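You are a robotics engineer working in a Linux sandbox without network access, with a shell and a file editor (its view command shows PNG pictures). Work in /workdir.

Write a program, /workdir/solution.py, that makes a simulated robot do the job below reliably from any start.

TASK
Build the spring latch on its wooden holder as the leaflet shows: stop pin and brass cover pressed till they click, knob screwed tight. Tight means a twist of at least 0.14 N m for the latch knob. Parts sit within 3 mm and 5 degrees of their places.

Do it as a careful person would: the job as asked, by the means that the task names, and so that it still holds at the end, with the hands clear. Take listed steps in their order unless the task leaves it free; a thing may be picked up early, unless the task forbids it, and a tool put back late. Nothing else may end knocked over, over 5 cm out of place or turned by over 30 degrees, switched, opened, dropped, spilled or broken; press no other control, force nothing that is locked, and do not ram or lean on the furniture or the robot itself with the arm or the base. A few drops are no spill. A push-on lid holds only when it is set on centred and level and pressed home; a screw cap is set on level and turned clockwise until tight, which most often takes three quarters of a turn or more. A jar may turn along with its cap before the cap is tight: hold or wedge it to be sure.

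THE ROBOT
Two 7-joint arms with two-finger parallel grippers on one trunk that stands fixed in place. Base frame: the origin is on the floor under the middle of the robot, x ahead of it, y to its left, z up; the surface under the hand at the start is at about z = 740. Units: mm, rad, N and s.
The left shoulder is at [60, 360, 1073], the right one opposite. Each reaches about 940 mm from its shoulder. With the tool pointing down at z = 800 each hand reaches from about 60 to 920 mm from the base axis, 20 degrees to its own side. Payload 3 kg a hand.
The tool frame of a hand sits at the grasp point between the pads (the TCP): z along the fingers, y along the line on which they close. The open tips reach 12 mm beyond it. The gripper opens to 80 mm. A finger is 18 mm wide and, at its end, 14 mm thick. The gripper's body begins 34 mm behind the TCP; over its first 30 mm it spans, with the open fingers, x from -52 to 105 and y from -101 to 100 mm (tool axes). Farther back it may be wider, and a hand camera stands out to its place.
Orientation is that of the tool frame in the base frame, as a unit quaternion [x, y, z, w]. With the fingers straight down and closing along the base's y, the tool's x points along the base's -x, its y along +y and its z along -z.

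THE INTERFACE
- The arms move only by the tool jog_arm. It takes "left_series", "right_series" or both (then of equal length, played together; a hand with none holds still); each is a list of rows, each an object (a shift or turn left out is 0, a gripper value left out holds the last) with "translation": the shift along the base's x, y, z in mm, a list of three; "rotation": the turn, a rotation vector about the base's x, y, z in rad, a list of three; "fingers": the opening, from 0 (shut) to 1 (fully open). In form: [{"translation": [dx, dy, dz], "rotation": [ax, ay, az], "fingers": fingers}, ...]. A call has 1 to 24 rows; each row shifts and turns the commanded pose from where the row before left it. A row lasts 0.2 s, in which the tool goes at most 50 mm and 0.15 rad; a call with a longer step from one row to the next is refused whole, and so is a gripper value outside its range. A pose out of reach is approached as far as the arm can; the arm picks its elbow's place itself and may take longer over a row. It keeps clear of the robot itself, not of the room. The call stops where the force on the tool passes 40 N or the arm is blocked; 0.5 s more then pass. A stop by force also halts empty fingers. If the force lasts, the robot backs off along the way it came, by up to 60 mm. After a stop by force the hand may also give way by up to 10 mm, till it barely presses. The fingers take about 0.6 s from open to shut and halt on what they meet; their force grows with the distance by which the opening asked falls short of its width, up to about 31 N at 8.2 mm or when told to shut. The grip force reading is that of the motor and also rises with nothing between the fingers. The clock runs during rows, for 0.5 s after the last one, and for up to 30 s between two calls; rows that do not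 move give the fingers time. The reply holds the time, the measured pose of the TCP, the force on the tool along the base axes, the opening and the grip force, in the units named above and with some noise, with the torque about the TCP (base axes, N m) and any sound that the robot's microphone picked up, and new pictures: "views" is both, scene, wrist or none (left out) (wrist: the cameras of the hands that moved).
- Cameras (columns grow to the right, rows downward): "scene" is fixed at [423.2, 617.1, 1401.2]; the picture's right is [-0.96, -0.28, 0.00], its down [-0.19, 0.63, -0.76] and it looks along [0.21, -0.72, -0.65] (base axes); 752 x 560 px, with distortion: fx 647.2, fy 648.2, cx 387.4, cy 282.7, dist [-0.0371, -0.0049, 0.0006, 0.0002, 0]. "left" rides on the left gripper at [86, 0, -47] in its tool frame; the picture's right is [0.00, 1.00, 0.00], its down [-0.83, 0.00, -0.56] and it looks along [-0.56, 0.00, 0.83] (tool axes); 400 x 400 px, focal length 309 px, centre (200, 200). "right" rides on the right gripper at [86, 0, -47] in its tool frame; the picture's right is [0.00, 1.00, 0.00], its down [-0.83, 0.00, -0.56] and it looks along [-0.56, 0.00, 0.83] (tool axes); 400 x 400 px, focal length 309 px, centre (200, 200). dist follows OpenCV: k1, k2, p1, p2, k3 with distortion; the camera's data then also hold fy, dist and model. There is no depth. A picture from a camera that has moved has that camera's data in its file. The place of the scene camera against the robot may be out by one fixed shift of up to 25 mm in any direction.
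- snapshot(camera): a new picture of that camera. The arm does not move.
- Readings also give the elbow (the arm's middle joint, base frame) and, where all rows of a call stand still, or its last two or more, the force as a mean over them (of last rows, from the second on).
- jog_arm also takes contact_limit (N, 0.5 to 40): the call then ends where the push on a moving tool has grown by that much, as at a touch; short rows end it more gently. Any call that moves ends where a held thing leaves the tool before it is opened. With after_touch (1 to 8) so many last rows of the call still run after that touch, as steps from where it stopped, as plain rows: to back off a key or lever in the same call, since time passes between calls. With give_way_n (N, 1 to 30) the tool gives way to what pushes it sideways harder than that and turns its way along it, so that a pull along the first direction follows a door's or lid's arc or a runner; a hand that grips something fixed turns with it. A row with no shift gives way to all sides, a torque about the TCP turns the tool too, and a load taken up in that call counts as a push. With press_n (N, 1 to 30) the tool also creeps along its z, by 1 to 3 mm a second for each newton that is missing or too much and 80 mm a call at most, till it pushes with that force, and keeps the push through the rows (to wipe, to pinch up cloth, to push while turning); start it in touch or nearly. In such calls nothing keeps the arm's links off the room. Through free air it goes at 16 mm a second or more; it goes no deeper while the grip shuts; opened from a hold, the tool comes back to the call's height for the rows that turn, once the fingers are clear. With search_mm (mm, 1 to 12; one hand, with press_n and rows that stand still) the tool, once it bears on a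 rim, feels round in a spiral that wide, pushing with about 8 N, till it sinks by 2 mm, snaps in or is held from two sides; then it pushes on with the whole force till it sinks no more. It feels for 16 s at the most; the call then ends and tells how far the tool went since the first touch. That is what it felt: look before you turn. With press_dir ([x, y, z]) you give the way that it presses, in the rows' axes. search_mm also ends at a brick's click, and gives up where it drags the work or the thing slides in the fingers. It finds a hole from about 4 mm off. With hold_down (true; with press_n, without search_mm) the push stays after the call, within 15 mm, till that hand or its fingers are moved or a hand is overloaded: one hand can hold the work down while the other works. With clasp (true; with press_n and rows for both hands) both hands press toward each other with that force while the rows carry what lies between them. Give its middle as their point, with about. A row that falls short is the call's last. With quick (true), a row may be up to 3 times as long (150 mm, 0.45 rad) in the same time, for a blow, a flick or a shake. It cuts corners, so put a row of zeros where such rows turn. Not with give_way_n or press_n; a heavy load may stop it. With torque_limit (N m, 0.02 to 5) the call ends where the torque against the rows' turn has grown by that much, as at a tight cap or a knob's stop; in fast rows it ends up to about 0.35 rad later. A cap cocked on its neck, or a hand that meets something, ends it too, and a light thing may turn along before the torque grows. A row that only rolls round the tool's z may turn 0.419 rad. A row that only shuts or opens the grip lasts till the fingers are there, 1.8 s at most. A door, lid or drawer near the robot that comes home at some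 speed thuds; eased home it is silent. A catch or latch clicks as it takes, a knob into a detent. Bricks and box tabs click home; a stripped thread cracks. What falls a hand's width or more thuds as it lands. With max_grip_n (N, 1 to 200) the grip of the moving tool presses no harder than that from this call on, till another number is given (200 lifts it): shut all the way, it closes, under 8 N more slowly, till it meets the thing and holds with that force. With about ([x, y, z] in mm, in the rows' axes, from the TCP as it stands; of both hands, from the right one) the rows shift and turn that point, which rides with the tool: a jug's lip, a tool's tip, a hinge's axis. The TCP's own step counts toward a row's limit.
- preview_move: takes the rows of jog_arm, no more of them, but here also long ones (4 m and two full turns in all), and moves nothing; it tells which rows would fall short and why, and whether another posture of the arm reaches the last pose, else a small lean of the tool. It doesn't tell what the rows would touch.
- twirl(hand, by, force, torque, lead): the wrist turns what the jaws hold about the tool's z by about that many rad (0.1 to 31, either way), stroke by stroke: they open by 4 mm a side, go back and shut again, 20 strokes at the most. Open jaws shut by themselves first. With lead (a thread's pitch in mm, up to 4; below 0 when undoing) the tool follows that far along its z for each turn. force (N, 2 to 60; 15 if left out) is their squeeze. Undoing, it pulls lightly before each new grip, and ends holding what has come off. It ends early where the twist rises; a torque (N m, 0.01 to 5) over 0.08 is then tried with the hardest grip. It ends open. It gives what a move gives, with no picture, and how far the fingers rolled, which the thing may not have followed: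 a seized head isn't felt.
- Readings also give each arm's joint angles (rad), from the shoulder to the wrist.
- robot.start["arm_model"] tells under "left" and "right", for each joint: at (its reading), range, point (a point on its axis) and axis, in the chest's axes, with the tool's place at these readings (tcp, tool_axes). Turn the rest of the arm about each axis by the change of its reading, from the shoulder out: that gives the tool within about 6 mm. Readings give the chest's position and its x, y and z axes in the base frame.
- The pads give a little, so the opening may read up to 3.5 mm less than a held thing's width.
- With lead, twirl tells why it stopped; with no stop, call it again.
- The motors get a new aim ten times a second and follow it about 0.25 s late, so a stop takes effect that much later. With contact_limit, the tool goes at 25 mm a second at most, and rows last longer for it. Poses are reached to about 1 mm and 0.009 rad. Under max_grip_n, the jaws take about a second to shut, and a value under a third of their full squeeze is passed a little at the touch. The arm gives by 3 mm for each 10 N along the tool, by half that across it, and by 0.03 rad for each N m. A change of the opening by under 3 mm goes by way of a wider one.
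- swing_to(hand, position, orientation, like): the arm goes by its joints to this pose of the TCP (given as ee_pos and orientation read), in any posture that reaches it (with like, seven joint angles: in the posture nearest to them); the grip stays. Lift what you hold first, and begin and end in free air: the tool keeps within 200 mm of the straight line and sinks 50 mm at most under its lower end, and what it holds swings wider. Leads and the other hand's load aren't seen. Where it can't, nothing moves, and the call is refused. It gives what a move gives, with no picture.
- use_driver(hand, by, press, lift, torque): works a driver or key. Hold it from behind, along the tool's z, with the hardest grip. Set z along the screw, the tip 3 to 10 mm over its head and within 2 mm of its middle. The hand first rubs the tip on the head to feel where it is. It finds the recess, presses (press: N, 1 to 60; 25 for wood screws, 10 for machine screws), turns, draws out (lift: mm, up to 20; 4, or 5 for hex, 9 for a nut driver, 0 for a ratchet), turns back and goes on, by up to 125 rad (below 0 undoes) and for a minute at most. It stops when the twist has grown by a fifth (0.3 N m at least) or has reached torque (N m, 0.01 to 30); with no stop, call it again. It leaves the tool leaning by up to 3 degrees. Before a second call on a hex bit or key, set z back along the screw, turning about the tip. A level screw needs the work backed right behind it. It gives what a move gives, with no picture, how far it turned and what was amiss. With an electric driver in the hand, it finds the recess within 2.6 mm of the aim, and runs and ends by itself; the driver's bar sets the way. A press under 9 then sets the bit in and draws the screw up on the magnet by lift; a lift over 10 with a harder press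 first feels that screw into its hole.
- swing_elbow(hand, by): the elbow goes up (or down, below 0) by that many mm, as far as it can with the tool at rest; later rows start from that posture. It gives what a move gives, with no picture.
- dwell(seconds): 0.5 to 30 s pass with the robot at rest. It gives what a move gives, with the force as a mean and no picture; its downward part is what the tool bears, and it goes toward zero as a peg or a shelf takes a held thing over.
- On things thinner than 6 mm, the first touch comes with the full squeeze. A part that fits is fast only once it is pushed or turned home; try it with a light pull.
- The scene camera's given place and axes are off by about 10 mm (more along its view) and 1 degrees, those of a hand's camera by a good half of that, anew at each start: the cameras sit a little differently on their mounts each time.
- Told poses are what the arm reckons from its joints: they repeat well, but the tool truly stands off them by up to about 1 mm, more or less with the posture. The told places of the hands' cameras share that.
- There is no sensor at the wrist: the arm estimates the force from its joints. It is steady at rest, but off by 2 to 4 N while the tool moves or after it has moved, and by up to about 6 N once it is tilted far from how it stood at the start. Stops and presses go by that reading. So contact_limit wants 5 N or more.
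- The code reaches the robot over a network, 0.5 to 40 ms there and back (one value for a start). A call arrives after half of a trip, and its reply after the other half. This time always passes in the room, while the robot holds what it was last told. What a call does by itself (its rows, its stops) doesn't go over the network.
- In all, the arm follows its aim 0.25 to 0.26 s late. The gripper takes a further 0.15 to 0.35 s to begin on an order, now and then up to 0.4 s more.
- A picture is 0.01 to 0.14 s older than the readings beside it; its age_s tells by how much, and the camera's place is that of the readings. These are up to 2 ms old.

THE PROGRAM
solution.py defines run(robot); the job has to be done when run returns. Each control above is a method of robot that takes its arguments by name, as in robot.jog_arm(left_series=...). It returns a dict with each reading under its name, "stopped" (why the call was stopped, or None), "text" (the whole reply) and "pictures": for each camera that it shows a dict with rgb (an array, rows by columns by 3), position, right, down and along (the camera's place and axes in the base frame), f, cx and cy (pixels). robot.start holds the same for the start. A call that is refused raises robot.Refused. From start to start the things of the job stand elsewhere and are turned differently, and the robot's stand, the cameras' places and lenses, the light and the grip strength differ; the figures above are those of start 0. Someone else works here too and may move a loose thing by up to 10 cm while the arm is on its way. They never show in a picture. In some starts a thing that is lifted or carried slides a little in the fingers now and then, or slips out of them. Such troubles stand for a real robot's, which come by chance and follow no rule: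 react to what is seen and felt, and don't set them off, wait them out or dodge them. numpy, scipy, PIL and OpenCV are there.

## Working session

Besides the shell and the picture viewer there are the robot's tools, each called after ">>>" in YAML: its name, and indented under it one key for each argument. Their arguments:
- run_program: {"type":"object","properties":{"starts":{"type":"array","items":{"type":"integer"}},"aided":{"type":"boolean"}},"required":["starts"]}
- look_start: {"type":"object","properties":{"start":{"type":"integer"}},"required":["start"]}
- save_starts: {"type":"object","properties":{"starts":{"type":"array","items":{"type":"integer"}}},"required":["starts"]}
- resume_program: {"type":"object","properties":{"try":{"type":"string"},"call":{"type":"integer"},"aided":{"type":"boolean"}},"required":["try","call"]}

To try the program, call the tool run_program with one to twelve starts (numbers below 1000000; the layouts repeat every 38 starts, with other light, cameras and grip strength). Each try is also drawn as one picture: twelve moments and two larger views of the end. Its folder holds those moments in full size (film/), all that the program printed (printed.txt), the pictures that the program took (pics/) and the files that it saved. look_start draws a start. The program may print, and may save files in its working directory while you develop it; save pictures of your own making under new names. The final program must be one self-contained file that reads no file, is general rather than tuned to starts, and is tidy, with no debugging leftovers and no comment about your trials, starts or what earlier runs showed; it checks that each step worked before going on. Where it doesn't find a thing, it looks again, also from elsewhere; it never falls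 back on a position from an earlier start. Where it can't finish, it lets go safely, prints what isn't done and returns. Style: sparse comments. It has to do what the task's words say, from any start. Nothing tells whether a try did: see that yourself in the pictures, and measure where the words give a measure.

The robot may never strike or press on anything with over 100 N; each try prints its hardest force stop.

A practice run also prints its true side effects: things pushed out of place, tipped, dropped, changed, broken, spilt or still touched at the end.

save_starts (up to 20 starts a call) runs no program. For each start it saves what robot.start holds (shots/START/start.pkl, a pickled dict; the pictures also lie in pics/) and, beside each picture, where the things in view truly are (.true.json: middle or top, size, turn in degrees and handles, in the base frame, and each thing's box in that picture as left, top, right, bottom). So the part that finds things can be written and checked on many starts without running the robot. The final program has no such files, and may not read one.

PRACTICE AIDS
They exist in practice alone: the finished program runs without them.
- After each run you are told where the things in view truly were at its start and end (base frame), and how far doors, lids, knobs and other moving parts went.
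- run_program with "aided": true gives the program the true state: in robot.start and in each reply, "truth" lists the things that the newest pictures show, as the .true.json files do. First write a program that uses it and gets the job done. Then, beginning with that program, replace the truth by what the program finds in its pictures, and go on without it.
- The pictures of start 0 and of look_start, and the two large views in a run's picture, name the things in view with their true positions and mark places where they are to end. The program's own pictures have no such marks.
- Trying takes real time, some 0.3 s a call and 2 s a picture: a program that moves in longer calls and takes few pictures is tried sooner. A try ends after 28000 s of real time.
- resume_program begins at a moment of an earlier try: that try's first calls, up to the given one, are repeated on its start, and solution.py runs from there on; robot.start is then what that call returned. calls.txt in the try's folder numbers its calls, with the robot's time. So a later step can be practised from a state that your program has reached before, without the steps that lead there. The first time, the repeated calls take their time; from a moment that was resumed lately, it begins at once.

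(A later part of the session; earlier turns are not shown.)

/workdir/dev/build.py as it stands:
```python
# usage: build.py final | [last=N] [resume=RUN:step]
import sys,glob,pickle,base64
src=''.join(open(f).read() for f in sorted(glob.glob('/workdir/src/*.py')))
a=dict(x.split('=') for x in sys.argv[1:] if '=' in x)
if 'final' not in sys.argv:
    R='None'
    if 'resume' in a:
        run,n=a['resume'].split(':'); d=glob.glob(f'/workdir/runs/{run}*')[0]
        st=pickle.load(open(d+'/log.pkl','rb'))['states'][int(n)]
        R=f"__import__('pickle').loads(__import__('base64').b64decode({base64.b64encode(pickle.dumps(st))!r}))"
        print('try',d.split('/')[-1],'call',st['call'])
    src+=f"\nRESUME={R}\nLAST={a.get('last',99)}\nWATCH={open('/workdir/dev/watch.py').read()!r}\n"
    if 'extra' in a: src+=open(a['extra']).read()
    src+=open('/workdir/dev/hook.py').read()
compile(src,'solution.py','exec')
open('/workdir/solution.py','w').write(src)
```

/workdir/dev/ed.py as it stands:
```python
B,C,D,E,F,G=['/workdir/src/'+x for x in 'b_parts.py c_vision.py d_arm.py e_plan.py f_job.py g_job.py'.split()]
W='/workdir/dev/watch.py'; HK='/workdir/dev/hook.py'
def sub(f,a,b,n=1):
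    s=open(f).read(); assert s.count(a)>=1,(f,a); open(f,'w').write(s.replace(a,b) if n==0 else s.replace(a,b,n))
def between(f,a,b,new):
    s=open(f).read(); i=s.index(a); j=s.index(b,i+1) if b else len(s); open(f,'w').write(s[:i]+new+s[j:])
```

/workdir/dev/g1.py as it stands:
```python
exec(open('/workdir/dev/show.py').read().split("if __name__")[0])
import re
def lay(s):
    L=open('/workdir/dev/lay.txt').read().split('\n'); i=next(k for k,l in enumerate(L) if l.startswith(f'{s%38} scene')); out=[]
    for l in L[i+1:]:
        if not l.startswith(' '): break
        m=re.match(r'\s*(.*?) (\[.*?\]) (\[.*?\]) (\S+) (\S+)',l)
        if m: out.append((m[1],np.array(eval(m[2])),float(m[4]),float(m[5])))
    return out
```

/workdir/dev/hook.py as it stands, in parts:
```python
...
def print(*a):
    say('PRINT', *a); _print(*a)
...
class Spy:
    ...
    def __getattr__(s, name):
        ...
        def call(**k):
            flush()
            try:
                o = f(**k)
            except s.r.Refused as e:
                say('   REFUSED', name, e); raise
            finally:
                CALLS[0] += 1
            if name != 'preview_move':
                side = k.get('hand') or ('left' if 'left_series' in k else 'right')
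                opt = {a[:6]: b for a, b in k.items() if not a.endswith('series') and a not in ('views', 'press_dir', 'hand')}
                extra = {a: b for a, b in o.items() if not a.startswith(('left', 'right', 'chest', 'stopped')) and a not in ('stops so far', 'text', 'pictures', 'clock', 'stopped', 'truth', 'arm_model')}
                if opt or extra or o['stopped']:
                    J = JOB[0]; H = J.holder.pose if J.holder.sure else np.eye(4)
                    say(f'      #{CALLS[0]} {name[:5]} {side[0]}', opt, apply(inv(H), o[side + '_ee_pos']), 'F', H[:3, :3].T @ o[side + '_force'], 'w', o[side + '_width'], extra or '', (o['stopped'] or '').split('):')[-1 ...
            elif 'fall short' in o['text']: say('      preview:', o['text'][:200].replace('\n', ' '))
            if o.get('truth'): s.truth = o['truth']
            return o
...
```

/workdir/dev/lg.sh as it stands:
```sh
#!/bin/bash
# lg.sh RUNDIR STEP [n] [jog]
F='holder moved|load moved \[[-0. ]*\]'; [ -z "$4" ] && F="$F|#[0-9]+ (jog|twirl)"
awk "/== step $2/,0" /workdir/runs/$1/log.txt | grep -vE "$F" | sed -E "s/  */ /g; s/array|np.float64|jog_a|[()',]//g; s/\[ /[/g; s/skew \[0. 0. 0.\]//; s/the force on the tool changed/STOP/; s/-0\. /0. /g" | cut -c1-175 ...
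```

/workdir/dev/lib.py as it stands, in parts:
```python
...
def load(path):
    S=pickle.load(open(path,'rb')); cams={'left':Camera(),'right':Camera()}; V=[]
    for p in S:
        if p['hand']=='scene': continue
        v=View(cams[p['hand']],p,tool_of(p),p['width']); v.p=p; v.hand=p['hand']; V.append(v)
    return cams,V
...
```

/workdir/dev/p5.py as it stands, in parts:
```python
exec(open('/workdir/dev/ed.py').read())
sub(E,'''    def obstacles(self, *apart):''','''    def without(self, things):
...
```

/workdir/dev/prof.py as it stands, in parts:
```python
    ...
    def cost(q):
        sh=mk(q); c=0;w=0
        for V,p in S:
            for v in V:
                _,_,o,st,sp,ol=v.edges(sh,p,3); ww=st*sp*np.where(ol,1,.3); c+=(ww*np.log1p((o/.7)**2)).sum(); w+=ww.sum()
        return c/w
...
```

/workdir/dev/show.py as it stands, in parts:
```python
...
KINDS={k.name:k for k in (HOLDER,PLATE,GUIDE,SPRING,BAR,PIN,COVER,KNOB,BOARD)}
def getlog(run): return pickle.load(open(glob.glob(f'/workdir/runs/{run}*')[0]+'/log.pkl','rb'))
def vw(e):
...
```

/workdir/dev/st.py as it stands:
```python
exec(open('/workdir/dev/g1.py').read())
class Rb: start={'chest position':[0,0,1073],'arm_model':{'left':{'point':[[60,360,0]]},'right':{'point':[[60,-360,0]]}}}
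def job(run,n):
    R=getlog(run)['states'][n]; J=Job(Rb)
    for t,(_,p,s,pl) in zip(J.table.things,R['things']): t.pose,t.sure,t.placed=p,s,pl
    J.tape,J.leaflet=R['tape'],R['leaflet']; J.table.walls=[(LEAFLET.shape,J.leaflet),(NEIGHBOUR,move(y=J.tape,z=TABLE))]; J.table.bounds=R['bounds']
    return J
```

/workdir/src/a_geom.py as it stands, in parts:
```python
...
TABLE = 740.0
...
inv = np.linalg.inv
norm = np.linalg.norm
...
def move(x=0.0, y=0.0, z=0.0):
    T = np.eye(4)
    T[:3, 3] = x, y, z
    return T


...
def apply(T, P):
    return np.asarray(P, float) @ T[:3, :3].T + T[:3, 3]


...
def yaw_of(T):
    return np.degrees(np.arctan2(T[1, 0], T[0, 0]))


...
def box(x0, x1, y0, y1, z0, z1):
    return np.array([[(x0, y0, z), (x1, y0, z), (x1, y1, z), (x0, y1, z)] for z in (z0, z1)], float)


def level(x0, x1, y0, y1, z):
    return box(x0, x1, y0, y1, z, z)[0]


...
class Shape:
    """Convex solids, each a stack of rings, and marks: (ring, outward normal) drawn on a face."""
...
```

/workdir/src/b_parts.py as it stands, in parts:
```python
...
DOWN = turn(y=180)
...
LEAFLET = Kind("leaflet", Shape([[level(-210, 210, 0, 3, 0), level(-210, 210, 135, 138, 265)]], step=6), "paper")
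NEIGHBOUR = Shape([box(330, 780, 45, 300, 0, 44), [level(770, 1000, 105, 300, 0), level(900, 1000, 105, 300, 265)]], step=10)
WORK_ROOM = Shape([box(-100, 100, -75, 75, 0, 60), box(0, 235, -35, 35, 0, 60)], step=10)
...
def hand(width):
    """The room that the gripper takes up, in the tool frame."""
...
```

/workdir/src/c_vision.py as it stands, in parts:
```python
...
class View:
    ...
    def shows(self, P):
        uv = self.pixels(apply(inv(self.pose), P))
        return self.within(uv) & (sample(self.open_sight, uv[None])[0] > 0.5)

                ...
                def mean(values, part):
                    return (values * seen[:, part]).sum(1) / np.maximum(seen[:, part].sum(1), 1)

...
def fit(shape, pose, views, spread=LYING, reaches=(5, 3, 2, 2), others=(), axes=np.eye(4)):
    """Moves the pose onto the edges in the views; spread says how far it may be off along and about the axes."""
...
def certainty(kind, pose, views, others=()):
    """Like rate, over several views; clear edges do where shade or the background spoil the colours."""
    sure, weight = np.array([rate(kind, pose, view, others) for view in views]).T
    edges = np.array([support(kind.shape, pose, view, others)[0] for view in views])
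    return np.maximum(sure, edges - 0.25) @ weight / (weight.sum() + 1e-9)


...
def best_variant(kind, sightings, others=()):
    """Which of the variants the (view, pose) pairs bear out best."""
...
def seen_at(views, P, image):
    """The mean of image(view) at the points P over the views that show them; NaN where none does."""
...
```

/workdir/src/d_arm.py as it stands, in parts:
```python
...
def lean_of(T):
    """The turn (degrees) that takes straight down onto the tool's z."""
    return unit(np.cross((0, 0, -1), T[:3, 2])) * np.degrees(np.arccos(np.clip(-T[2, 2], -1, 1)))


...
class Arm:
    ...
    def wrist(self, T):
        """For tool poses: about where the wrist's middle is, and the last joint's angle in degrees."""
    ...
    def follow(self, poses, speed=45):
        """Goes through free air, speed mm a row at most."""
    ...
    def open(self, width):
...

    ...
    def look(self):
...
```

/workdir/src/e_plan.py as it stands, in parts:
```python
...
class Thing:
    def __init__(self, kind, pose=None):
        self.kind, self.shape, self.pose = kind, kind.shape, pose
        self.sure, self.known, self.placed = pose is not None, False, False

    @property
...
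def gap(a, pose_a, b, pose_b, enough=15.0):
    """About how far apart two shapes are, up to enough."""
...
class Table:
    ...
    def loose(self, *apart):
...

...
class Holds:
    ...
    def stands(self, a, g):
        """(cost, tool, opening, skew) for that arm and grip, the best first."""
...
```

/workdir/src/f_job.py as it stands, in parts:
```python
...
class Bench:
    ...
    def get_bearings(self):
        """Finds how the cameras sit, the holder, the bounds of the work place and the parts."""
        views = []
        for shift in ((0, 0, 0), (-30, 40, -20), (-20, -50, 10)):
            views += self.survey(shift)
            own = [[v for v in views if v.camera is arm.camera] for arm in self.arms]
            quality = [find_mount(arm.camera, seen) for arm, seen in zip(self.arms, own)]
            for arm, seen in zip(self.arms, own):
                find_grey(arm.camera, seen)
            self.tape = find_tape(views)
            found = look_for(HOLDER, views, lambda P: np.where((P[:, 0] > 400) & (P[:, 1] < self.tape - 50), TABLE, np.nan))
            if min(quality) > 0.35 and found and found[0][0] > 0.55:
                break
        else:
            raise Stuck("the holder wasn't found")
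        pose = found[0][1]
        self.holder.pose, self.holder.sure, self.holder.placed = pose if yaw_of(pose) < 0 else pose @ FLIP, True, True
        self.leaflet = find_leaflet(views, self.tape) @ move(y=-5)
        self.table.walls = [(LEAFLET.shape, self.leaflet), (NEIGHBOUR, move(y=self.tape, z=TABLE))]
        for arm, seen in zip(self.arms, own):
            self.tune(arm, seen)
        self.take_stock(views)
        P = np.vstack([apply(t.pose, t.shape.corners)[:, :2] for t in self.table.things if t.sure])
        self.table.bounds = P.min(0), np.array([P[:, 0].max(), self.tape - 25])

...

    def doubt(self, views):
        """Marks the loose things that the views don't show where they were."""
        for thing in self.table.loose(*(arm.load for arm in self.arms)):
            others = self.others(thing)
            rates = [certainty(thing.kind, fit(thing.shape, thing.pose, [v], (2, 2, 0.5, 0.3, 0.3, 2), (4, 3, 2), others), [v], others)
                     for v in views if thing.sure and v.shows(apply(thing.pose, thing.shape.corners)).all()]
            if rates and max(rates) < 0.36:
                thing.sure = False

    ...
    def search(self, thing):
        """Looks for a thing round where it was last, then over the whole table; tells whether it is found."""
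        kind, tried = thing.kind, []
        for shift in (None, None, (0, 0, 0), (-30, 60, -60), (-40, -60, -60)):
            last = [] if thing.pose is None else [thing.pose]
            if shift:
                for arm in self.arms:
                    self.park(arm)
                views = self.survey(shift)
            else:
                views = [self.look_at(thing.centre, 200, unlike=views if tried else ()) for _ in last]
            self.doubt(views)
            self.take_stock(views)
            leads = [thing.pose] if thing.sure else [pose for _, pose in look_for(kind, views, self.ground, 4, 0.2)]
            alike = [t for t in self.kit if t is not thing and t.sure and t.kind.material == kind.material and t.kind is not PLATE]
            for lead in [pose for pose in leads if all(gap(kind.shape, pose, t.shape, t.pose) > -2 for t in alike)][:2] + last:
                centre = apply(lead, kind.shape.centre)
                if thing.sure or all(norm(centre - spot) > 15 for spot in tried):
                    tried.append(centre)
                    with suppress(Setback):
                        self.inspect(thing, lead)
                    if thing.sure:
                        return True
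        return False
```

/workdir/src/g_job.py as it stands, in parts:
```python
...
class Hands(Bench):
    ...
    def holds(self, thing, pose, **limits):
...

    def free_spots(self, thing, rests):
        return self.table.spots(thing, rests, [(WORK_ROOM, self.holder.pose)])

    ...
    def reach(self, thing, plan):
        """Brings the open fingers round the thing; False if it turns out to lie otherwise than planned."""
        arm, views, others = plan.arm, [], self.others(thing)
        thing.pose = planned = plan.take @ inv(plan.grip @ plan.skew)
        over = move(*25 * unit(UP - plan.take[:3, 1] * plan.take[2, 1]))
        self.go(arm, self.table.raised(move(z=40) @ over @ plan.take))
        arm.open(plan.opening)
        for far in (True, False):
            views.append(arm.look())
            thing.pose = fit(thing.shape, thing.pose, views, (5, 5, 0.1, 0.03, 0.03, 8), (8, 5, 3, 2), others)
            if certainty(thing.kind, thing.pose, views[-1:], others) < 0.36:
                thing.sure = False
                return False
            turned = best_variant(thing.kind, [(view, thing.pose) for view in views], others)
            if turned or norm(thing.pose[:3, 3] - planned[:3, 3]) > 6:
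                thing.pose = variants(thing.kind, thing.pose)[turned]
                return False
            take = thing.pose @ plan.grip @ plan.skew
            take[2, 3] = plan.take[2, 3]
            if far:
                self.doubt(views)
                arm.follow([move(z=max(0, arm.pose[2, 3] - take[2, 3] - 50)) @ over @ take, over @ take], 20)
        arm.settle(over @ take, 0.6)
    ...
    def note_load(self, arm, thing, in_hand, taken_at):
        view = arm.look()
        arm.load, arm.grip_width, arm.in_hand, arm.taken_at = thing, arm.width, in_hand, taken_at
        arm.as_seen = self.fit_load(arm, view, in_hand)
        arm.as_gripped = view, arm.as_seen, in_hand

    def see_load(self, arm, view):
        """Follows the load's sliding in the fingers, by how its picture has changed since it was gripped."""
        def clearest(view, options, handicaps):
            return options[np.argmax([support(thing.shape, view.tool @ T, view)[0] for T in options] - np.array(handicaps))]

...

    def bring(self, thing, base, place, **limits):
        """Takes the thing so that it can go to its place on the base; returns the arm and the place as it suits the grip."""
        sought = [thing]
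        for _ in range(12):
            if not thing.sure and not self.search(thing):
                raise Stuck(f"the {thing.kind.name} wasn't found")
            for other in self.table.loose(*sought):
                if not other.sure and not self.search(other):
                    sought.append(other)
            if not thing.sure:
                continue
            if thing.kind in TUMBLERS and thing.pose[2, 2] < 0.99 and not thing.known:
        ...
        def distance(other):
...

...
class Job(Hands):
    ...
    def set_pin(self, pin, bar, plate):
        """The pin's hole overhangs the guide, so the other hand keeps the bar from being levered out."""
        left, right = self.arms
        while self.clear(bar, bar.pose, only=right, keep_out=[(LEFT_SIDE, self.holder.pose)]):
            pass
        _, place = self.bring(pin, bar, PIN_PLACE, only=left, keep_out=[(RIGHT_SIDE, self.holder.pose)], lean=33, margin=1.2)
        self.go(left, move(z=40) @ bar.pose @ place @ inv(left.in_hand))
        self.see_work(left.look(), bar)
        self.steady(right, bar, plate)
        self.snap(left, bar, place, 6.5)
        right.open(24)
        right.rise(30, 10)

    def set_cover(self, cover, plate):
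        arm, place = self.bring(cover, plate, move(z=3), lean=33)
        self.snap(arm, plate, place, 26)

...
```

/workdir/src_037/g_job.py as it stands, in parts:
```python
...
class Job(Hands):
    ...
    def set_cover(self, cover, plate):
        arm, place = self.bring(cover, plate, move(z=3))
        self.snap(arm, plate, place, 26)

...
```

```bash
cd /workdir; dev/lg.sh 043_start2 4 30 | cut -c1-165; echo ------; dev/lg.sh 043_start23 5 22 | cut -c1-165; echo -----; dev/lg.sh 043_start8 8 30 j | cut -c1-150 | tail -12
```

```text
== step 4 at call 97 clock 172.8 [0.4 0.8 0.2] [-0.1 -0.5 0.1]
 plan spring [502.9 243.5 751. ] tilt 0 2.9 left lean [0. 0.] [0.1 0. ] yaw -20 -90 open 33.6  at [0.  0.  8.5] to [654.1 37.6 783.2]
 take spring False moved [0. -0.2 0. 0.3] rates [0.0]
 stock spring:[458 292 751]
 inspect spring True [455.4 293.6 751. ] tilt 0 v35 tip 0 res [0.88 455 294 751]
 plan spring [455.4 293.6 751. ] tilt 0 2.8 left lean [0. 0.] [0.1 0. ] yaw -23 -90 open 33.6  at [0.  0.  8.5] to [654.1 37.6 783.2]
 take spring True moved [0. 0.2 0. -0.1] rates [0.88 0.77]
 SETBACK #123 the spring slipped out of the fingers
== step 4 at call 125 clock 209.6 [0.3 0.4 0.1] [-0.1 -0.5 0.1]
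 stock spring:[510 222 763]
 inspect spring True [510.2 222.1 763. ] tilt 90 v41 tip 0 res [0.92 510 222 763]
 plan spring [510.2 222.1 763. ] tilt 90 9.8 left lean [-19.8 -33.6] [-50.9 -0.2] yaw -30 90 open 33.6  at [3.8 0.  8.8] to [654.1 41.4 783.6]
 take spring False moved [0. 0.8 -4.5 0. ] rates [0.59 0.11]
 stock spring:[515 217 751]
 inspect spring True [509.9 222.1 763. ] tilt 90 v46 tip 0 res [0.93 510 222 763]
 plan spring [509.9 222.1 763. ] tilt 90 9.8 left lean [-18.3 -34.4] [-50.9 -0.2] yaw -28 90 open 33.6  at [3.8 0.  8.8] to [654.1 41.4 783.6]
 take spring False moved [0. 0.6 -3.8 0. ] rates [0.61 0.1]
 stock spring:[511 222 763]
 inspect spring True [509.9 222.1 763. ] tilt 90 v51 tip 0 res [0.92 510 222 763]
 plan spring [509.9 222.1 763. ] tilt 90 9.8 left lean [-20.8 -33. ] [-50.9 -0.2] yaw -32 90 open 33.6  at [3.8 0.  8.8] to [654.1 41.4 783.6]
 take spring False moved [0. 0.8 -4.1 0. ] rates [0.57 0.15]
 stock spring:[514 218 751]
 inspect spring True [510. 222.3 763. ] tilt 90 v56 tip 0 res [0.92 510 222 763]
 plan spring [510. 222.3 763. ] tilt 90 9.8 left lean [-19.2 -33.9] [-50.9 -0.2] yaw -30 90 open 33.6  at [3.8 0.  8.8] to [654.1 41.4 783.6]
 take spring False moved [0. 0.6 -4.1 0. ] rates [0.72 0.14]
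 stock spring:[509 224 763]
 inspect spring True [509.9 222.3 763. ] tilt 90 v61 tip 0 res [0.93 510 222 763]
 plan spring [509.9 222.3 763. ] tilt 90 9.8 left lean [-22.1 -32.2] [-50.9 -0.2] yaw -34 90 open 33.6  at [3.8 0.  8.8] to [654.1 41.4 783.6]
 take spring False moved [0. 0.6 -5.8 0. ] rates [0.56 0.19]
 stock spring:[509 224 763]
------
== step 5 at call 121 clock 208.4 [0.2 0.9 0.3] [0. -0.5 0. ]
 plan bar [783. 341. 746.] tilt 0 None
 inspect bar True [783.9 339.9 746. ] tilt 0 v39 tip 0 res [0.75 784 340 746]
 plan bar [783.9 339.9 746. ] tilt 0 None
 inspect knob True [720.6 -146.9 760. ] tilt 0 v42 tip 0 res [0.67 721 -147 760 0.63 721 -147 760]
 plan bar [783.9 339.9 746. ] tilt 0 None
 plan knob [720.6 -146.9 760. ] tilt 0 1.1 right lean [0. -0.] [0. 0.] yaw 40 45 open 39.6  at [0.  0.  29.3] to [570.5 -190.9 781.4]
 take knob True moved [0.8 0.1 0.1 3.7] rates [0.74 0.71]
 hover leave [221. -136.6 41.7]
 lowered -0.3 off [-0.1 0.1 -0.3]
 shift knob True [570.3 -190.8 772.1]
 plan bar [783.9 339.9 746. ] tilt 0 None
 shift bar False [783.9 339.9 746. ]
 plan bar [783.9 339.9 746. ] tilt 0 None
 NOTE tug bar False [0. 0. 0.]
 SETBACK #158 the bar couldnt be taken
== step 5 at call 160 clock 273.7 [0.2 -0.5 -0.2] [0.1 0.4 0.2]
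 plan bar [783.9 339.9 746. ] tilt 0 None
 inspect bar True [783.7 340. 746. ] tilt 0 v49 tip 0 res [0.73 784 340 746]
 plan bar [783.7 340. 746. ] tilt 0 None
 shift bar False [783.7 340. 746. ]
 plan bar [783.7 340. 746. ] tilt 0 None
-----
 hover leave [21.5 -0.3 67.1]
 #303  r {contac: 6} [21. 0.4 73.1] F [-0.6 -0.4 0.8] w 27.4 STOP
 #304  r {press_: 6} [20.8 0.7 72.9] F [0.5 -0.9 5.9] w 27.4 
 #305  r {press_: 6} [21. 0.9 72.6] F [2.3 1.1 4.6] w 27.4 
 #313 twirl r {by: 11 force: 15 torque: 0.08 lead: 1} [21. -0.7 71.6] F [2.5 0.4 -1. ] w 42.5 {fingers rolled: 10.996 strokes: 7} 
 #320 twirl r {by: 11 force: 15 torque: 0.08 lead: 1} [22.7 -0.3 69.4] F [0.2 0.9 0.7] w 42.5 {fingers rolled: 10.996 strokes: 5} 
 #327 twirl r {by: 11 force: 15 torque: 0.08 lead: 1} [23. -1.2 67.5] F [-0.2 0.2 -2.5] w 42.5 {fingers rolled: 9.826 strokes: 5} the twist at the wri
 #335  r {max_gr: 60} [20.8 0.3 66.8] F [0.1 1. -0.1] w 27.4 
 #337  r {torque: 0.3} [21.5 0. 67. ] F [1.9 1.4 -1.4] w 27.4 the torque grew by the amount
 #338  r {torque: 0.3} [21.6 0.1 67. ] F [1.1 -0.1 -0.5] w 27.4 the torque grew by the amount
 cpu 3
== end call 341 clock 646.7 cpu 64
```

```bash
cd /workdir && dev/lg.sh 043_start26 8 60 j | cut -c1-170
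```

```text
== step 8 at call 358 clock 554.8 [-0.3 -0.5 0.3] [0.4 0.9 0. ]
 plan knob [569.6 -341.3 772.1] tilt 0 1.7 right lean [0. -0.] [0.2 0. ] yaw 15 120 open 39.6  at [0.  0.  33.3] to [705.  -141.7 807.7]
 #366  r {contac: 7} [220.9 -135.2 45.7] F [-0.6 -0.8 -0.3] w 39.4 
 #367  r {max_gr: 60} [220.9 -135.3 45.7] F [-0.1 -0.6 -0.4] w 27.4 
 take knob True moved [-0.7 0.7 0. -3.1] rates [0.9 0.92]
 #372  r {} [68.2 -33.8 101.9] F [0.5 -0.5 -1.1] w 0.0 the held thing left the tool;
 SETBACK #374 the knob slipped out of the fingers
== step 8 at call 376 clock 576.9 [-0.3 -0.5 0.3] [0.2 0.6 0.1]
 stock knob:[627 -232 760]
 inspect knob True [626.1 -232.3 759.9] tilt 172 v89 tip 6 res [0.63 626 -232 760 0.6 626 -232 760]
 plan knob [626.1 -232.3 759.9] tilt 172 None
 plan knob [626.1 -232.3 759.9] tilt 172 None
 plan knob [626.1 -232.3 759.9] tilt 172 5.7 right lean [-11.6 18.5] [0. -32.] yaw 32 0 open 39.6  at [-3.7 0.  22.8] to [562.8 -5.4 761. ]
 #393  r {contac: 7} [110.1 -74.6 18.2] F [1.4 -0.5 -1.6] w 40.0 
 #394  r {max_gr: 60} [110.3 -74.8 18.1] F [1.4 -0.8 -1.9] w 27.2 
 take knob True moved [0.1 0.3 0. 5.6] rates [0.74 0.6]
 v93 load moved [-0.2 -0.2 0.2 -0.1 -0.7 -0.2] rate 0.86
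 #401  r {contac: 6} [-115.1 -142.1 21.1] F [-0.1 -0.4 4. ] w 27.2 
 shift knob True [558.5 -5.4 759. ]
 stock knob:[542 -6 751]
 inspect knob True [541.7 -6.1 751.1] tilt 66 v96 tip 0 res [0.78 542 -6 751]
 plan knob [541.7 -6.1 751.1] tilt 66 None
 plan knob [541.7 -6.1 751.1] tilt 66 5.9 right lean [3.9 14.5] [-49.3 -13. ] yaw 165 105 open 39.6  at [0.  0.  29.3] to [569.6 -341.3 781.4]
 #420  r {contac: 7} [-112.4 -155.3 14.7] F [0.2 -0.1 -0.4] w 39.8 
 #421  r {max_gr: 60} [-112.4 -155.4 14.4] F [0.6 -0.5 -0.3] w 27.4 
 take knob True moved [-0.2 -1.3 0.1 -1.2] rates [0.62 0.64]
 #426  r {} [91.3 -143.2 92.4] F [-0.6 0.7 -0.3] w 0.0 the held thing left the tool;
 SETBACK #428 the knob slipped out of the fingers
== step 8 at call 430 clock 663.3 [-0.3 -0.5 0.3] [0.4 0.4 0. ]
 stock knob:[562 -139 751]
 inspect knob True [562.3 -144.6 751.1] tilt 66 v103 tip 0 res [0.67 562 -145 751 0.68 562 -145 751]
 plan knob [562.3 -144.6 751.1] tilt 66 None
 plan knob [562.3 -144.6 751.1] tilt 66 5.8 right lean [-31.2 -13.6] [8.2 -30.9] yaw 114 15 open 39.6  at [-2.1 0.  32.7] to [567.6 -341.9 784.8]
 #446  r {contac: 7} [14.2 -148. 17.5] F [-1.5 -1.9 0.7] w 40.0 
 #447  r {max_gr: 60} [14.8 -147.2 17.4] F [-1.2 -1.5 0.3] w 27.4 
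 take knob True moved [0. -0.1 0. 0.3] rates [0.9 0.75]
 hover leave [221. -136.8 44.9]
 #460  r {contac: 7} [220.8 -135.9 44.8] F [-1.3 -0.2 3.9] w 27.4 
 lowered -0.1 off [-0.2 0.8 -0.1]
 shift knob True [569.4 -341. 772.1]
 plan knob [569.4 -341. 772.1] tilt 0 1.7 right lean [0. -0.] [0.2 0. ] yaw 30 120 open 39.6  at [0.  0.  33.3] to [705.  -141.7 807.7]
 #474  r {contac: 7} [220. -133.6 46.4] F [-0.2 -0.6 0.3] w 39.4 
 #475  r {max_gr: 60} [220.1 -133.6 46.4] F [0.3 -0.6 0.4] w 27.4 
 take knob True moved [0.9 -0.2 0. -1.8] rates [0.89 0.95]
 hover leave [18.4 0.3 68.1]
 v114 load moved [0.5 -0.2 0. -0.1 -1.8 0. ] rate 0.75
 hover leave [18.1 -0.5 68.1]
 #498  r {contac: 6} [17.9 -0.3 74.4] F [0.2 -1.1 1.3] w 27.4 STOP
 #499  r {press_: 6} [17.8 -0.1 74.3] F [0.7 -1.8 5.1] w 27.4 
 #500  r {press_: 6} [18.3 0.7 73.7] F [2.1 -0.5 5. ] w 27.4 
 #507 twirl r {by: 11 force: 15 torque: 0.08 lead: 1} [22.8 -0.6 72.6] F [-0.8 -0.6 -0.3] w 42.5 {fingers rolled: 10.996 strokes: 7} 
 #514 twirl r {by: 11 force: 15 torque: 0.08 lead: 1} [22. -0.6 71.6] F [0. -0.6 1. ] w 43.4 {fingers rolled: 10.996 strokes: 5} 
 #521 twirl r {by: 11 force: 15 torque: 0.08 lead: 1} [21.6 -1. 68.6] F [0.5 -0.4 -0.7] w 42.7 {fingers rolled: 9.826 strokes: 5} the twist at the wrist rose to
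 #524  r {max_gr: 60} [21.1 0.4 68.4] F [1.6 0.6 0. ] w 27.2 
 #526  r {torque: 0.3} [22. 0.6 68.4] F [3.9 -2. 1.2] w 27.4 
 #534 twirl r {by: 11 force: 15 torque: 0.08 lead: 1} [20.2 -0.7 68.6] F [0.6 0.2 0.2] w 43.4 {fingers rolled: 0.017 strokes: 2} the twist at the wrist rose to
 #541  r {max_gr: 60} [21.5 -0.4 68.4] F [0.9 -0.7 0.1] w 27.4 
 #543  r {torque: 0.3} [21.6 -0.4 68.5] F [0.7 -0.4 -0.3] w 27.4 the torque grew by the amount
 #544  r {torque: 0.3} [21.8 -0.4 68.6] F [-0.4 -1.5 -0.4] w 27.2 
 #548 twirl r {by: 11 force: 15 torque: 0.08 lead: 1} [20.8 -0.3 68.4] F [0.3 -0.2 -1.1] w 42.5 {fingers rolled: 0.017 strokes: 2} the twist at the wrist rose to
```

```bash
cd /workdir && dev/lg.sh 043_start26 8 100 j | tail -n +61 | cut -c1-150 | sed 's/{by: 11 force: 15 torque: 0.08 lead: 1}//' | head -40; ls runs/043_start26; grep -m2 "twist at the wrist" runs/043_start26/log.txt | cut -c1-300; python dev/show.py 043_start2 "[42,43]" 2 1; cp dev/v.png dev/v1.png;  python dev/show.py 043_start23 "[38,39]" 2 1; python -c "
import cv2,numpy as np
cv2.imwrite('/workdir/dev/v.png',np.hstack([cv2.imread('/workdir/dev/v1.png'),cv2.imread('/workdir/dev/v.png')]))"
```

```text
 #555  r {max_gr: 60} [21.2 0.1 68.9] F [0.7 -0.1 2.6] w 27.4 
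 #557  r {torque: 0.3} [21.5 0.9 69. ] F [-0.3 -0.4 -0.4] w 27.4 the torque grew by the amount
 #558  r {torque: 0.3} [22.5 0.5 68.8] F [1. 0. -0.3] w 27.2 
 #566 twirl r  [21.1 0.5 67.9] F [0.9 1.1 -0.6] w 42.5 {fingers rolled: 0.035 strokes: 2} the twist at the wris
 #571  r {max_gr: 60} [21.3 0.2 67.8] F [1.1 0. -0.5] w 27.4 
 #573  r {torque: 0.3} [21.6 0.2 68. ] F [1.9 -0.4 0. ] w 27.4 
 #579 twirl r  [21.4 0.2 68.5] F [1. -0.6 -0.3] w 43.4 {fingers rolled: 0.017 strokes: 2} the twist at the wris
 #581  r {max_gr: 60} [21.6 0.2 68.1] F [1.1 0.2 -1.3] w 27.4 
 #583  r {torque: 0.3} [22.2 0.5 68.1] F [3.1 -1.4 -0.2] w 27.4 
 #591 twirl r  [22. 1.1 68.3] F [0.4 -0.3 0. ] w 43.4 {fingers rolled: 0.035 strokes: 2} the twist at the wrist
 #595  r {max_gr: 60} [20.8 -0.2 69. ] F [0.9 0.6 -0.5] w 27.4 
 #597  r {torque: 0.3} [21.3 0.1 69.2] F [3.5 -0.4 0.2] w 27.5 
 #605 twirl r  [21.3 0.4 68.6] F [-0.2 -0.4 -0.8] w 43.4 {fingers rolled: 0.017 strokes: 2} the twist at the wr
 #609  r {max_gr: 60} [21.1 0.4 68.5] F [1. -0.4 -1.3] w 27.4 
 #611  r {torque: 0.3} [21.3 0.3 68.5] F [1.7 0. -0.7] w 27.2 the torque grew by the amount
 #612  r {torque: 0.3} [21.9 0.1 68.4] F [1.6 -0.4 0. ] w 27.2 
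 #620 twirl r  [20.5 0.7 68.5] F [1. 0.2 -0.2] w 42.5 {fingers rolled: 0.035 strokes: 2} the twist at the wrist
 #627  r {max_gr: 60} [20.6 0.5 69. ] F [1.2 0.6 -0.6] w 27.4 
 #629  r {torque: 0.3} [21. 0.3 69. ] F [0.9 -0.2 -1.2] w 27.4 
PRINT Stopped: the knob doesnt get tight. Not done: knob.
== end call 633 clock 1158.9 cpu 99
calls.txt
film
film.png
log.pkl
log.txt
pics
printed.txt
solution.py
      #521 twirl r {'by': 11, 'force': 15, 'torque': 0.08, 'lead': 1} [21.6 -1.  68.6] F [ 0.5 -0.4 -0.7] w 42.7 {'fingers rolled': 9.826, 'strokes': 5} the twist at the wrist rose to
      #534 twirl r {'by': 11, 'force': 15, 'torque': 0.08, 'lead': 1} [20.2 -0.7 68.6] F [0.6 0.2 0.2] w 43.4 {'fingers rolled': 0.017, 'strokes': 2} the twist at the wrist rose to
```

View /workdir/dev/v.png

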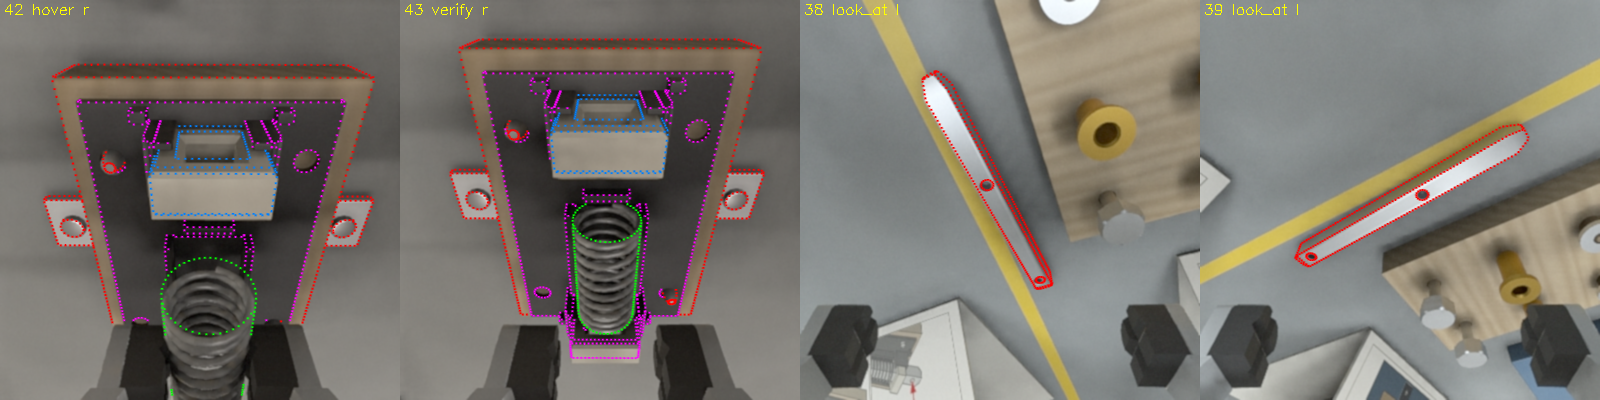

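```bash
cd /workdir && sed -i "s|glob.glob(f'/workdir/runs/{run}\*')\[0\]+'/log.pkl'|sorted(glob.glob(f'/workdir/runs/{run}*'))[0]+'/log.pkl'|" dev/show.py && sed -i "s|d=glob.glob(f'/workdir/runs/{run}\*')\[0\]|d=sorted(glob.glob(f'/workdir/runs/{run}*'))[0]|" dev/build.py && python dev/show.py 043_start2 "[41,42,43]" 3 1; python - <<'EOF'
import json,glob,re
for s in (0,23,27,6):
    fs=glob.glob(f'/workdir/shots/{s}/**/*scene*.true.json',recursive=True)
    if not fs: print(s,'none'); continue
    d=json.load(open(fs[0])); d=d if isinstance(d,list) else d.get('things',d)
    print(s,[(e['name'],e.get('centre'),e.get('size')) for e in d if re.search('axle board|leaflet|wheel|bush|bolt|buffer',e['name'])][:12])
EOF
```

```text
0 [('rubber buffer', [640.0, 349.0, 769.0], [18.0, 18.0, 19.0]), ('nylon wheel', [548.0, 350.0, 749.0], [56.0, 56.0, 18.0]), ('brass bush', [740.0, 349.0, 773.0], [22.0, 22.0, 27.0]), ('rubber buffer', [640.0, 401.0, 769.0], [18.0, 18.0, 19.0]), ('axle bolt', [790.0, 349.0, 765.0], [22.0, 19.0, 42.0])]
23 [('nylon wheel', [548.0, 400.0, 749.0], [56.0, 56.0, 18.0]), ('rubber buffer', [640.0, 399.0, 769.0], [18.0, 18.0, 19.0]), ('rubber buffer', [640.0, 451.0, 769.0], [18.0, 18.0, 19.0]), ('nylon wheel', [540.0, 495.0, 749.0], [56.0, 56.0, 18.0]), ('brass bush', [740.0, 399.0, 773.0], [22.0, 22.0, 27.0])]
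27 [('nylon wheel', [598.0, 300.0, 749.0], [56.0, 56.0, 18.0]), ('rubber buffer', [690.0, 299.0, 769.0], [18.0, 18.0, 19.0]), ('nylon wheel', [590.0, 395.0, 749.0], [56.0, 56.0, 18.0]), ('rubber buffer', [690.0, 351.0, 769.0], [18.0, 18.0, 19.0]), ('brass bush', [790.0, 299.0, 773.0], [22.0, 22.0, 27.0]), ('axle board', [765.0, 325.0, 756.0], [104.0, 200.0, 32.0])]
6 [('rubber buffer', [540.0, 349.0, 769.0], [18.0, 18.0, 19.0]), ('rubber buffer', [540.0, 401.0, 769.0], [18.0, 18.0, 19.0]), ('nylon wheel', [448.0, 350.0, 749.0], [56.0, 56.0, 18.0]), ('brass bush', [640.0, 349.0, 773.0], [22.0, 22.0, 27.0]), ('brass bush', [640.0, 401.0, 773.0], [22.0, 22.0, 27.0]), ('axle board', [615.0, 375.0, 756.0], [104.0, 200.0, 32.0])]
```

View /workdir/dev/v.png

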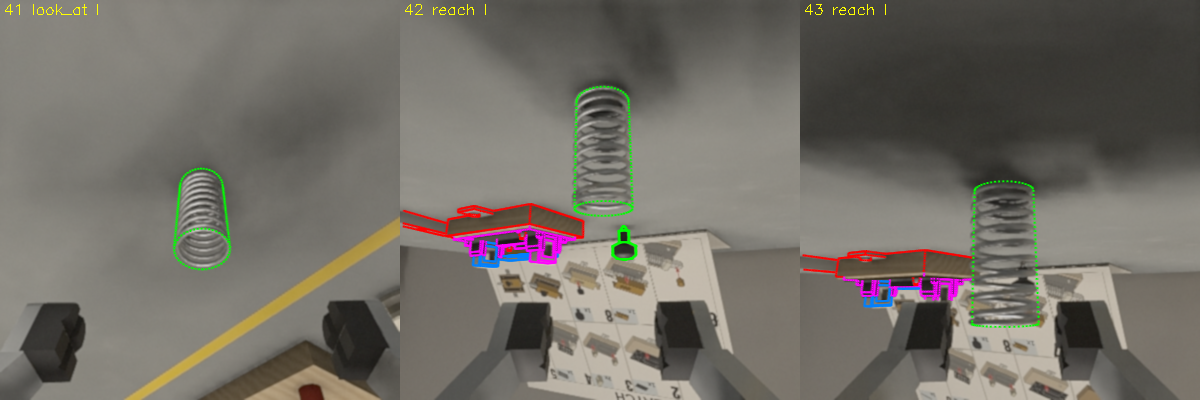

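```bash
cd /workdir && cat > /tmp/e.py <<'EOF'
exec(open('/workdir/dev/ed.py').read())
between(G,'''            views.append(arm.look())
            thing.pose = fit(thing.shape, thing.pose, views, (5, 5''','''            if turned or norm''','''            view = arm.look()
            pose = fit(thing.shape, thing.pose, views + [view], (5, 5, 0.1, 0.03, 0.03, 8), (8, 5, 3, 2), others)
            if certainty(thing.kind, pose, [view], others) > 0.36:
                thing.pose, views = pose, views + [view]
            elif norm(thing.centre - thing.missed_at) > 5:
                thing.sure, thing.missed_at = False, thing.centre
                return False
            turned = len(views) and best_variant(thing.kind, [(v, thing.pose) for v in views], others)
''')
sub(G,'''                self.doubt(views)
                arm.follow([move(z=max''','''                self.doubt(views, thing)
                arm.follow([move(z=max''')
sub(F,'''    def doubt(self, views):''','''    def doubt(self, views, *apart):''')
sub(F,'''self.table.loose(*(arm.load for arm in self.arms))''','''self.table.loose(*apart, *(arm.load for arm in self.arms))''')
sub(G,'''        """Brings the open fingers round the thing; False if it turns out to lie otherwise than planned."""
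''','''        """Brings the open fingers round the thing; False if it turns out to lie otherwise than planned.

        A thing that was missed at a spot and then found there after all only shows badly from this side.
        """
''')
sub(E,'''        self.sure, self.known, self.placed = pose is not None, False, False
''','''        self.sure, self.known, self.placed, self.missed_at = pose is not None, False, False, np.zeros(3)
''')
sub(G,'''    def bring(self, thing, base, place, **limits):''','''    def bring(self, thing, base, place, lean=33, **limits):''')
sub(G,'''        sought = [thing]
''','''        sought, limits = [thing], dict(limits, lean=lean)
''')
sub(G,''', lean=33, margin=1.2)''',''', margin=1.2)''')
sub(G,'''move(z=3), lean=33)''','''move(z=3))''')
between(B,'NEIGHBOUR = ','WORK_ROOM','''NEIGHBOUR = Shape([box(330, 880, 46, 300, 0, 32), box(330, 880, 61, 300, 0, 44),
                   [level(770, 1000, 105, 300, 0), level(900, 1000, 105, 300, 265)]], step=10)
''')
EOF
python /tmp/e.py; cat > /tmp/t.py <<'EOF'
exec(open('/workdir/dev/st.py').read())
J=job('043_start23',15); bar=J.kit[3]; print(J.tape,J.leaflet[:3,3],yaw_of(J.leaflet),bar.centre,yaw_of(bar.pose))
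h=J.holds(bar,bar.pose)
print(h.possible)
for a,g in np.argwhere(np.isfinite(h.cost.min(2))):
    k=h.cost[a,g].argmin(); T=h.tools[g,k]; arm=J.arms[a]
    r=[round(min(gap(hand(17.8),T,*o),o[0].distance(apply(inv(o[1]),[arm.wrist(T)[0]]))[0]-65),1) for o in J.table.walls]
    if max(r)>-5 and min(r)>-12: print(arm.side,h.grips[g][1][:3,3],lean_of(T),round(yaw_of(T@DOWN)),round(h.cost[a,g,k],1),r,len(h.stands(a,g)))
EOF
python /tmp/t.py | head -20; grep -o "leaflet middle [^;]*" runs/043_start23/*.txt | head -2
```

```text
326.0 [885.    70.65 740.  ] -81.5 [783.9  339.89 746.02] -175.75550570924509
True
left [4.5 0.  7.5] [-0.  0.  0.] -176 1.2 [15.0, np.float64(-9.7)] 0
left [4.5 0.  9. ] [-0.  0.  0.] -176 1.2 [15.0, np.float64(-9.4)] 0
left [1.87 0.   8.8 ] [  0.89 -11.97   0.  ] -176 1.9 [15.0, np.float64(-2.3)] 0
left [-2.53  0.    9.74] [  0.89 -11.97   0.  ] -176 1.9 [15.0, np.float64(-5.6)] 0
left [-0.8   0.   10.03] [  1.63 -21.94   0.  ] -176 2.6 [15.0, np.float64(-7.9)] 0
left [ 4.5 -0.   7.5] [-0.  0.  0.] 4 0.7 [15.0, np.float64(-9.7)] 0
left [ 4.5 -0.   9. ] [-0.  0.  0.] 4 0.7 [15.0, np.float64(-9.4)] 0
left [ 1.87 -0.    8.8 ] [  0.89 -11.97   0.  ] 4 1.5 [15.0, np.float64(-2.3)] 0
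left [-2.53  0.    9.74] [  0.89 -11.97   0.  ] 4 1.5 [15.0, np.float64(-5.6)] 0
left [-0.8   0.   10.03] [  1.63 -21.94   0.  ] 4 2.1 [15.0, np.float64(-7.9)] 0
left [60.   0.   7.5] [-0.  0.  0.] -176 1.1 [15.0, np.float64(1.3)] 1
left [60.  -0.   7.5] [-0.  0.  0.] 4 0.7 [15.0, np.float64(1.3)] 1
left [30.   0.   7.5] [-0.  0.  0.] -176 1.1 [15.0, np.float64(0.2)] 0
left [30.  -0.   7.5] [-0.  0.  0.] 4 0.7 [15.0, np.float64(0.2)] 0
```

```bash
cd /workdir && cat > /tmp/t.py <<'EOF'
exec(open('/workdir/dev/st.py').read())
ims=[]
for run in ('043_start23','043_start6','043_start27','043_start8'):
    J=job(run,1); L=getlog(run)['log']; V=[vw(e) for e in L[:8]]
    P=np.array([[(x,y,TABLE) for y in np.arange(J.tape+260,J.tape-60,-1.)] for x in np.arange(1000,680,-1.)])
    v=max(V,key=lambda v:v.shows(P[::10,::10].reshape(-1,3)).mean())
    im=np.nan_to_num(np.dstack([seen_at([v],P,lambda v:v.rgb[...,c]) for c in (2,1,0)])).astype(np.uint8).copy()
    for x in range(700,1000,50): cv2.line(im,(0,1000-x),(8,1000-x),(0,0,255)); cv2.putText(im,str(x),(10,1004-x),0,.35,(0,0,255))
    cv2.line(im,(155,0),(155,319),(255,0,0)); ims.append(im); print(run,J.holder.pose[0,3].round(),J.leaflet[:2,3].round(),J.tape)
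cv2.imwrite('/workdir/dev/v.png',np.hstack(ims))
EOF
python /tmp/t.py
```

```text
043_start23 705.0 [885.  71.] 326.0
043_start6 605.0 [782. -21.] 274.0
043_start27 754.0 [949. -71.] 228.0
043_start8 655.0 [848. -38.] 276.0
```

View /workdir/dev/v.png

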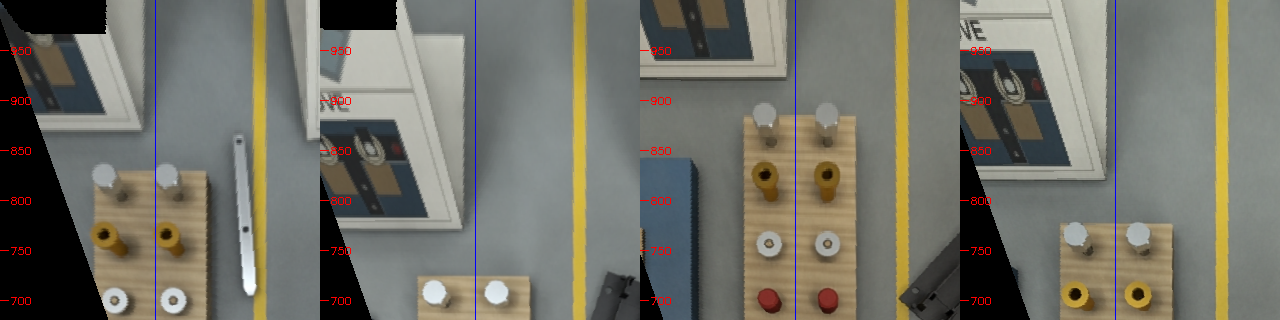

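```bash
cd /workdir && cat > /tmp/e.py <<'EOF'
exec(open('/workdir/dev/ed.py').read())
between(B,'NEIGHBOUR = ','WORK_ROOM','''NEIGHBOUR = Shape([box(-330, 115, 46, 300, 0, 32), box(-330, 115, 61, 300, 0, 44),
                   [level(158, 350, 108, 300, 0), level(288, 350, 108, 300, 265)]], step=10)
''')
sub(F,'move(y=self.tape, z=TABLE)','move(self.holder.pose[0, 3], self.tape, TABLE)')
sub(HK,'move(y=self.tape, z=TABLE)','move(self.holder.pose[0, 3], self.tape, TABLE)')
sub('/workdir/dev/st.py','move(y=J.tape,z=TABLE)','move(J.holder.pose[0,3],J.tape,TABLE)')
sub(HK,"""'w', o[side + '_width'], extra""","""'w', o[side + '_width'], ('T%.2f' % o[side + '_wrist_torque'][2] if 'torque' in opt else ''), extra""")
EOF
python /tmp/e.py; cp solution.py /tmp/sol_keep.py; cat > solution.py <<'EOF'
def run(robot):
    def show(t,r): print(t,[round(x,3) for x in r['right_wrist_torque']],r['right_gripper_force'],r['right_width'],r['right_joint angles'][6],r.get('heard'),str(r['stopped'])[-70:])
    S={'translation':[0,0,0]}
    print(robot.start['text'][-700:])
    show('start',robot.jog_arm(right_series=[S]*2))
    show('open',robot.jog_arm(right_series=[{'fingers':.52}]))
    show('back',robot.jog_arm(right_series=[{'rotation':[0,0,.1]}]*10))
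    show('shut',robot.jog_arm(right_series=[{'fingers':0}],max_grip_n=60))
    show('still',robot.jog_arm(right_series=[S]*2))
    for k in range(8): show('turn',robot.jog_arm(right_series=[{'rotation':[0,0,-.04]}]*2+[S]*2))
    show('open',robot.jog_arm(right_series=[{'fingers':.52}]))
    show('still',robot.jog_arm(right_series=[S]*2))
    show('back',robot.jog_arm(right_series=[{'rotation':[0,0,.1]}]*6))
    show('shut',robot.jog_arm(right_series=[{'fingers':0}],max_grip_n=200))
    show('still',robot.jog_arm(right_series=[S]*2))
    for k in range(3): show('lim',robot.jog_arm(right_series=[{'rotation':[0,0,-.04]}]*8,torque_limit=.2))
    show('open',robot.jog_arm(right_series=[{'fingers':.52}]))
    r=robot.twirl(hand='right',by=2,force=15,torque=.2,lead=1); show('twirl',r); print(r['stopped'],r['fingers rolled'])
    r=robot.twirl(hand='right',by=2,force=15,torque=.4,lead=1); show('twirl',r); print(r['stopped'],r['fingers rolled'])
EOF
```

```text
(no output)
```

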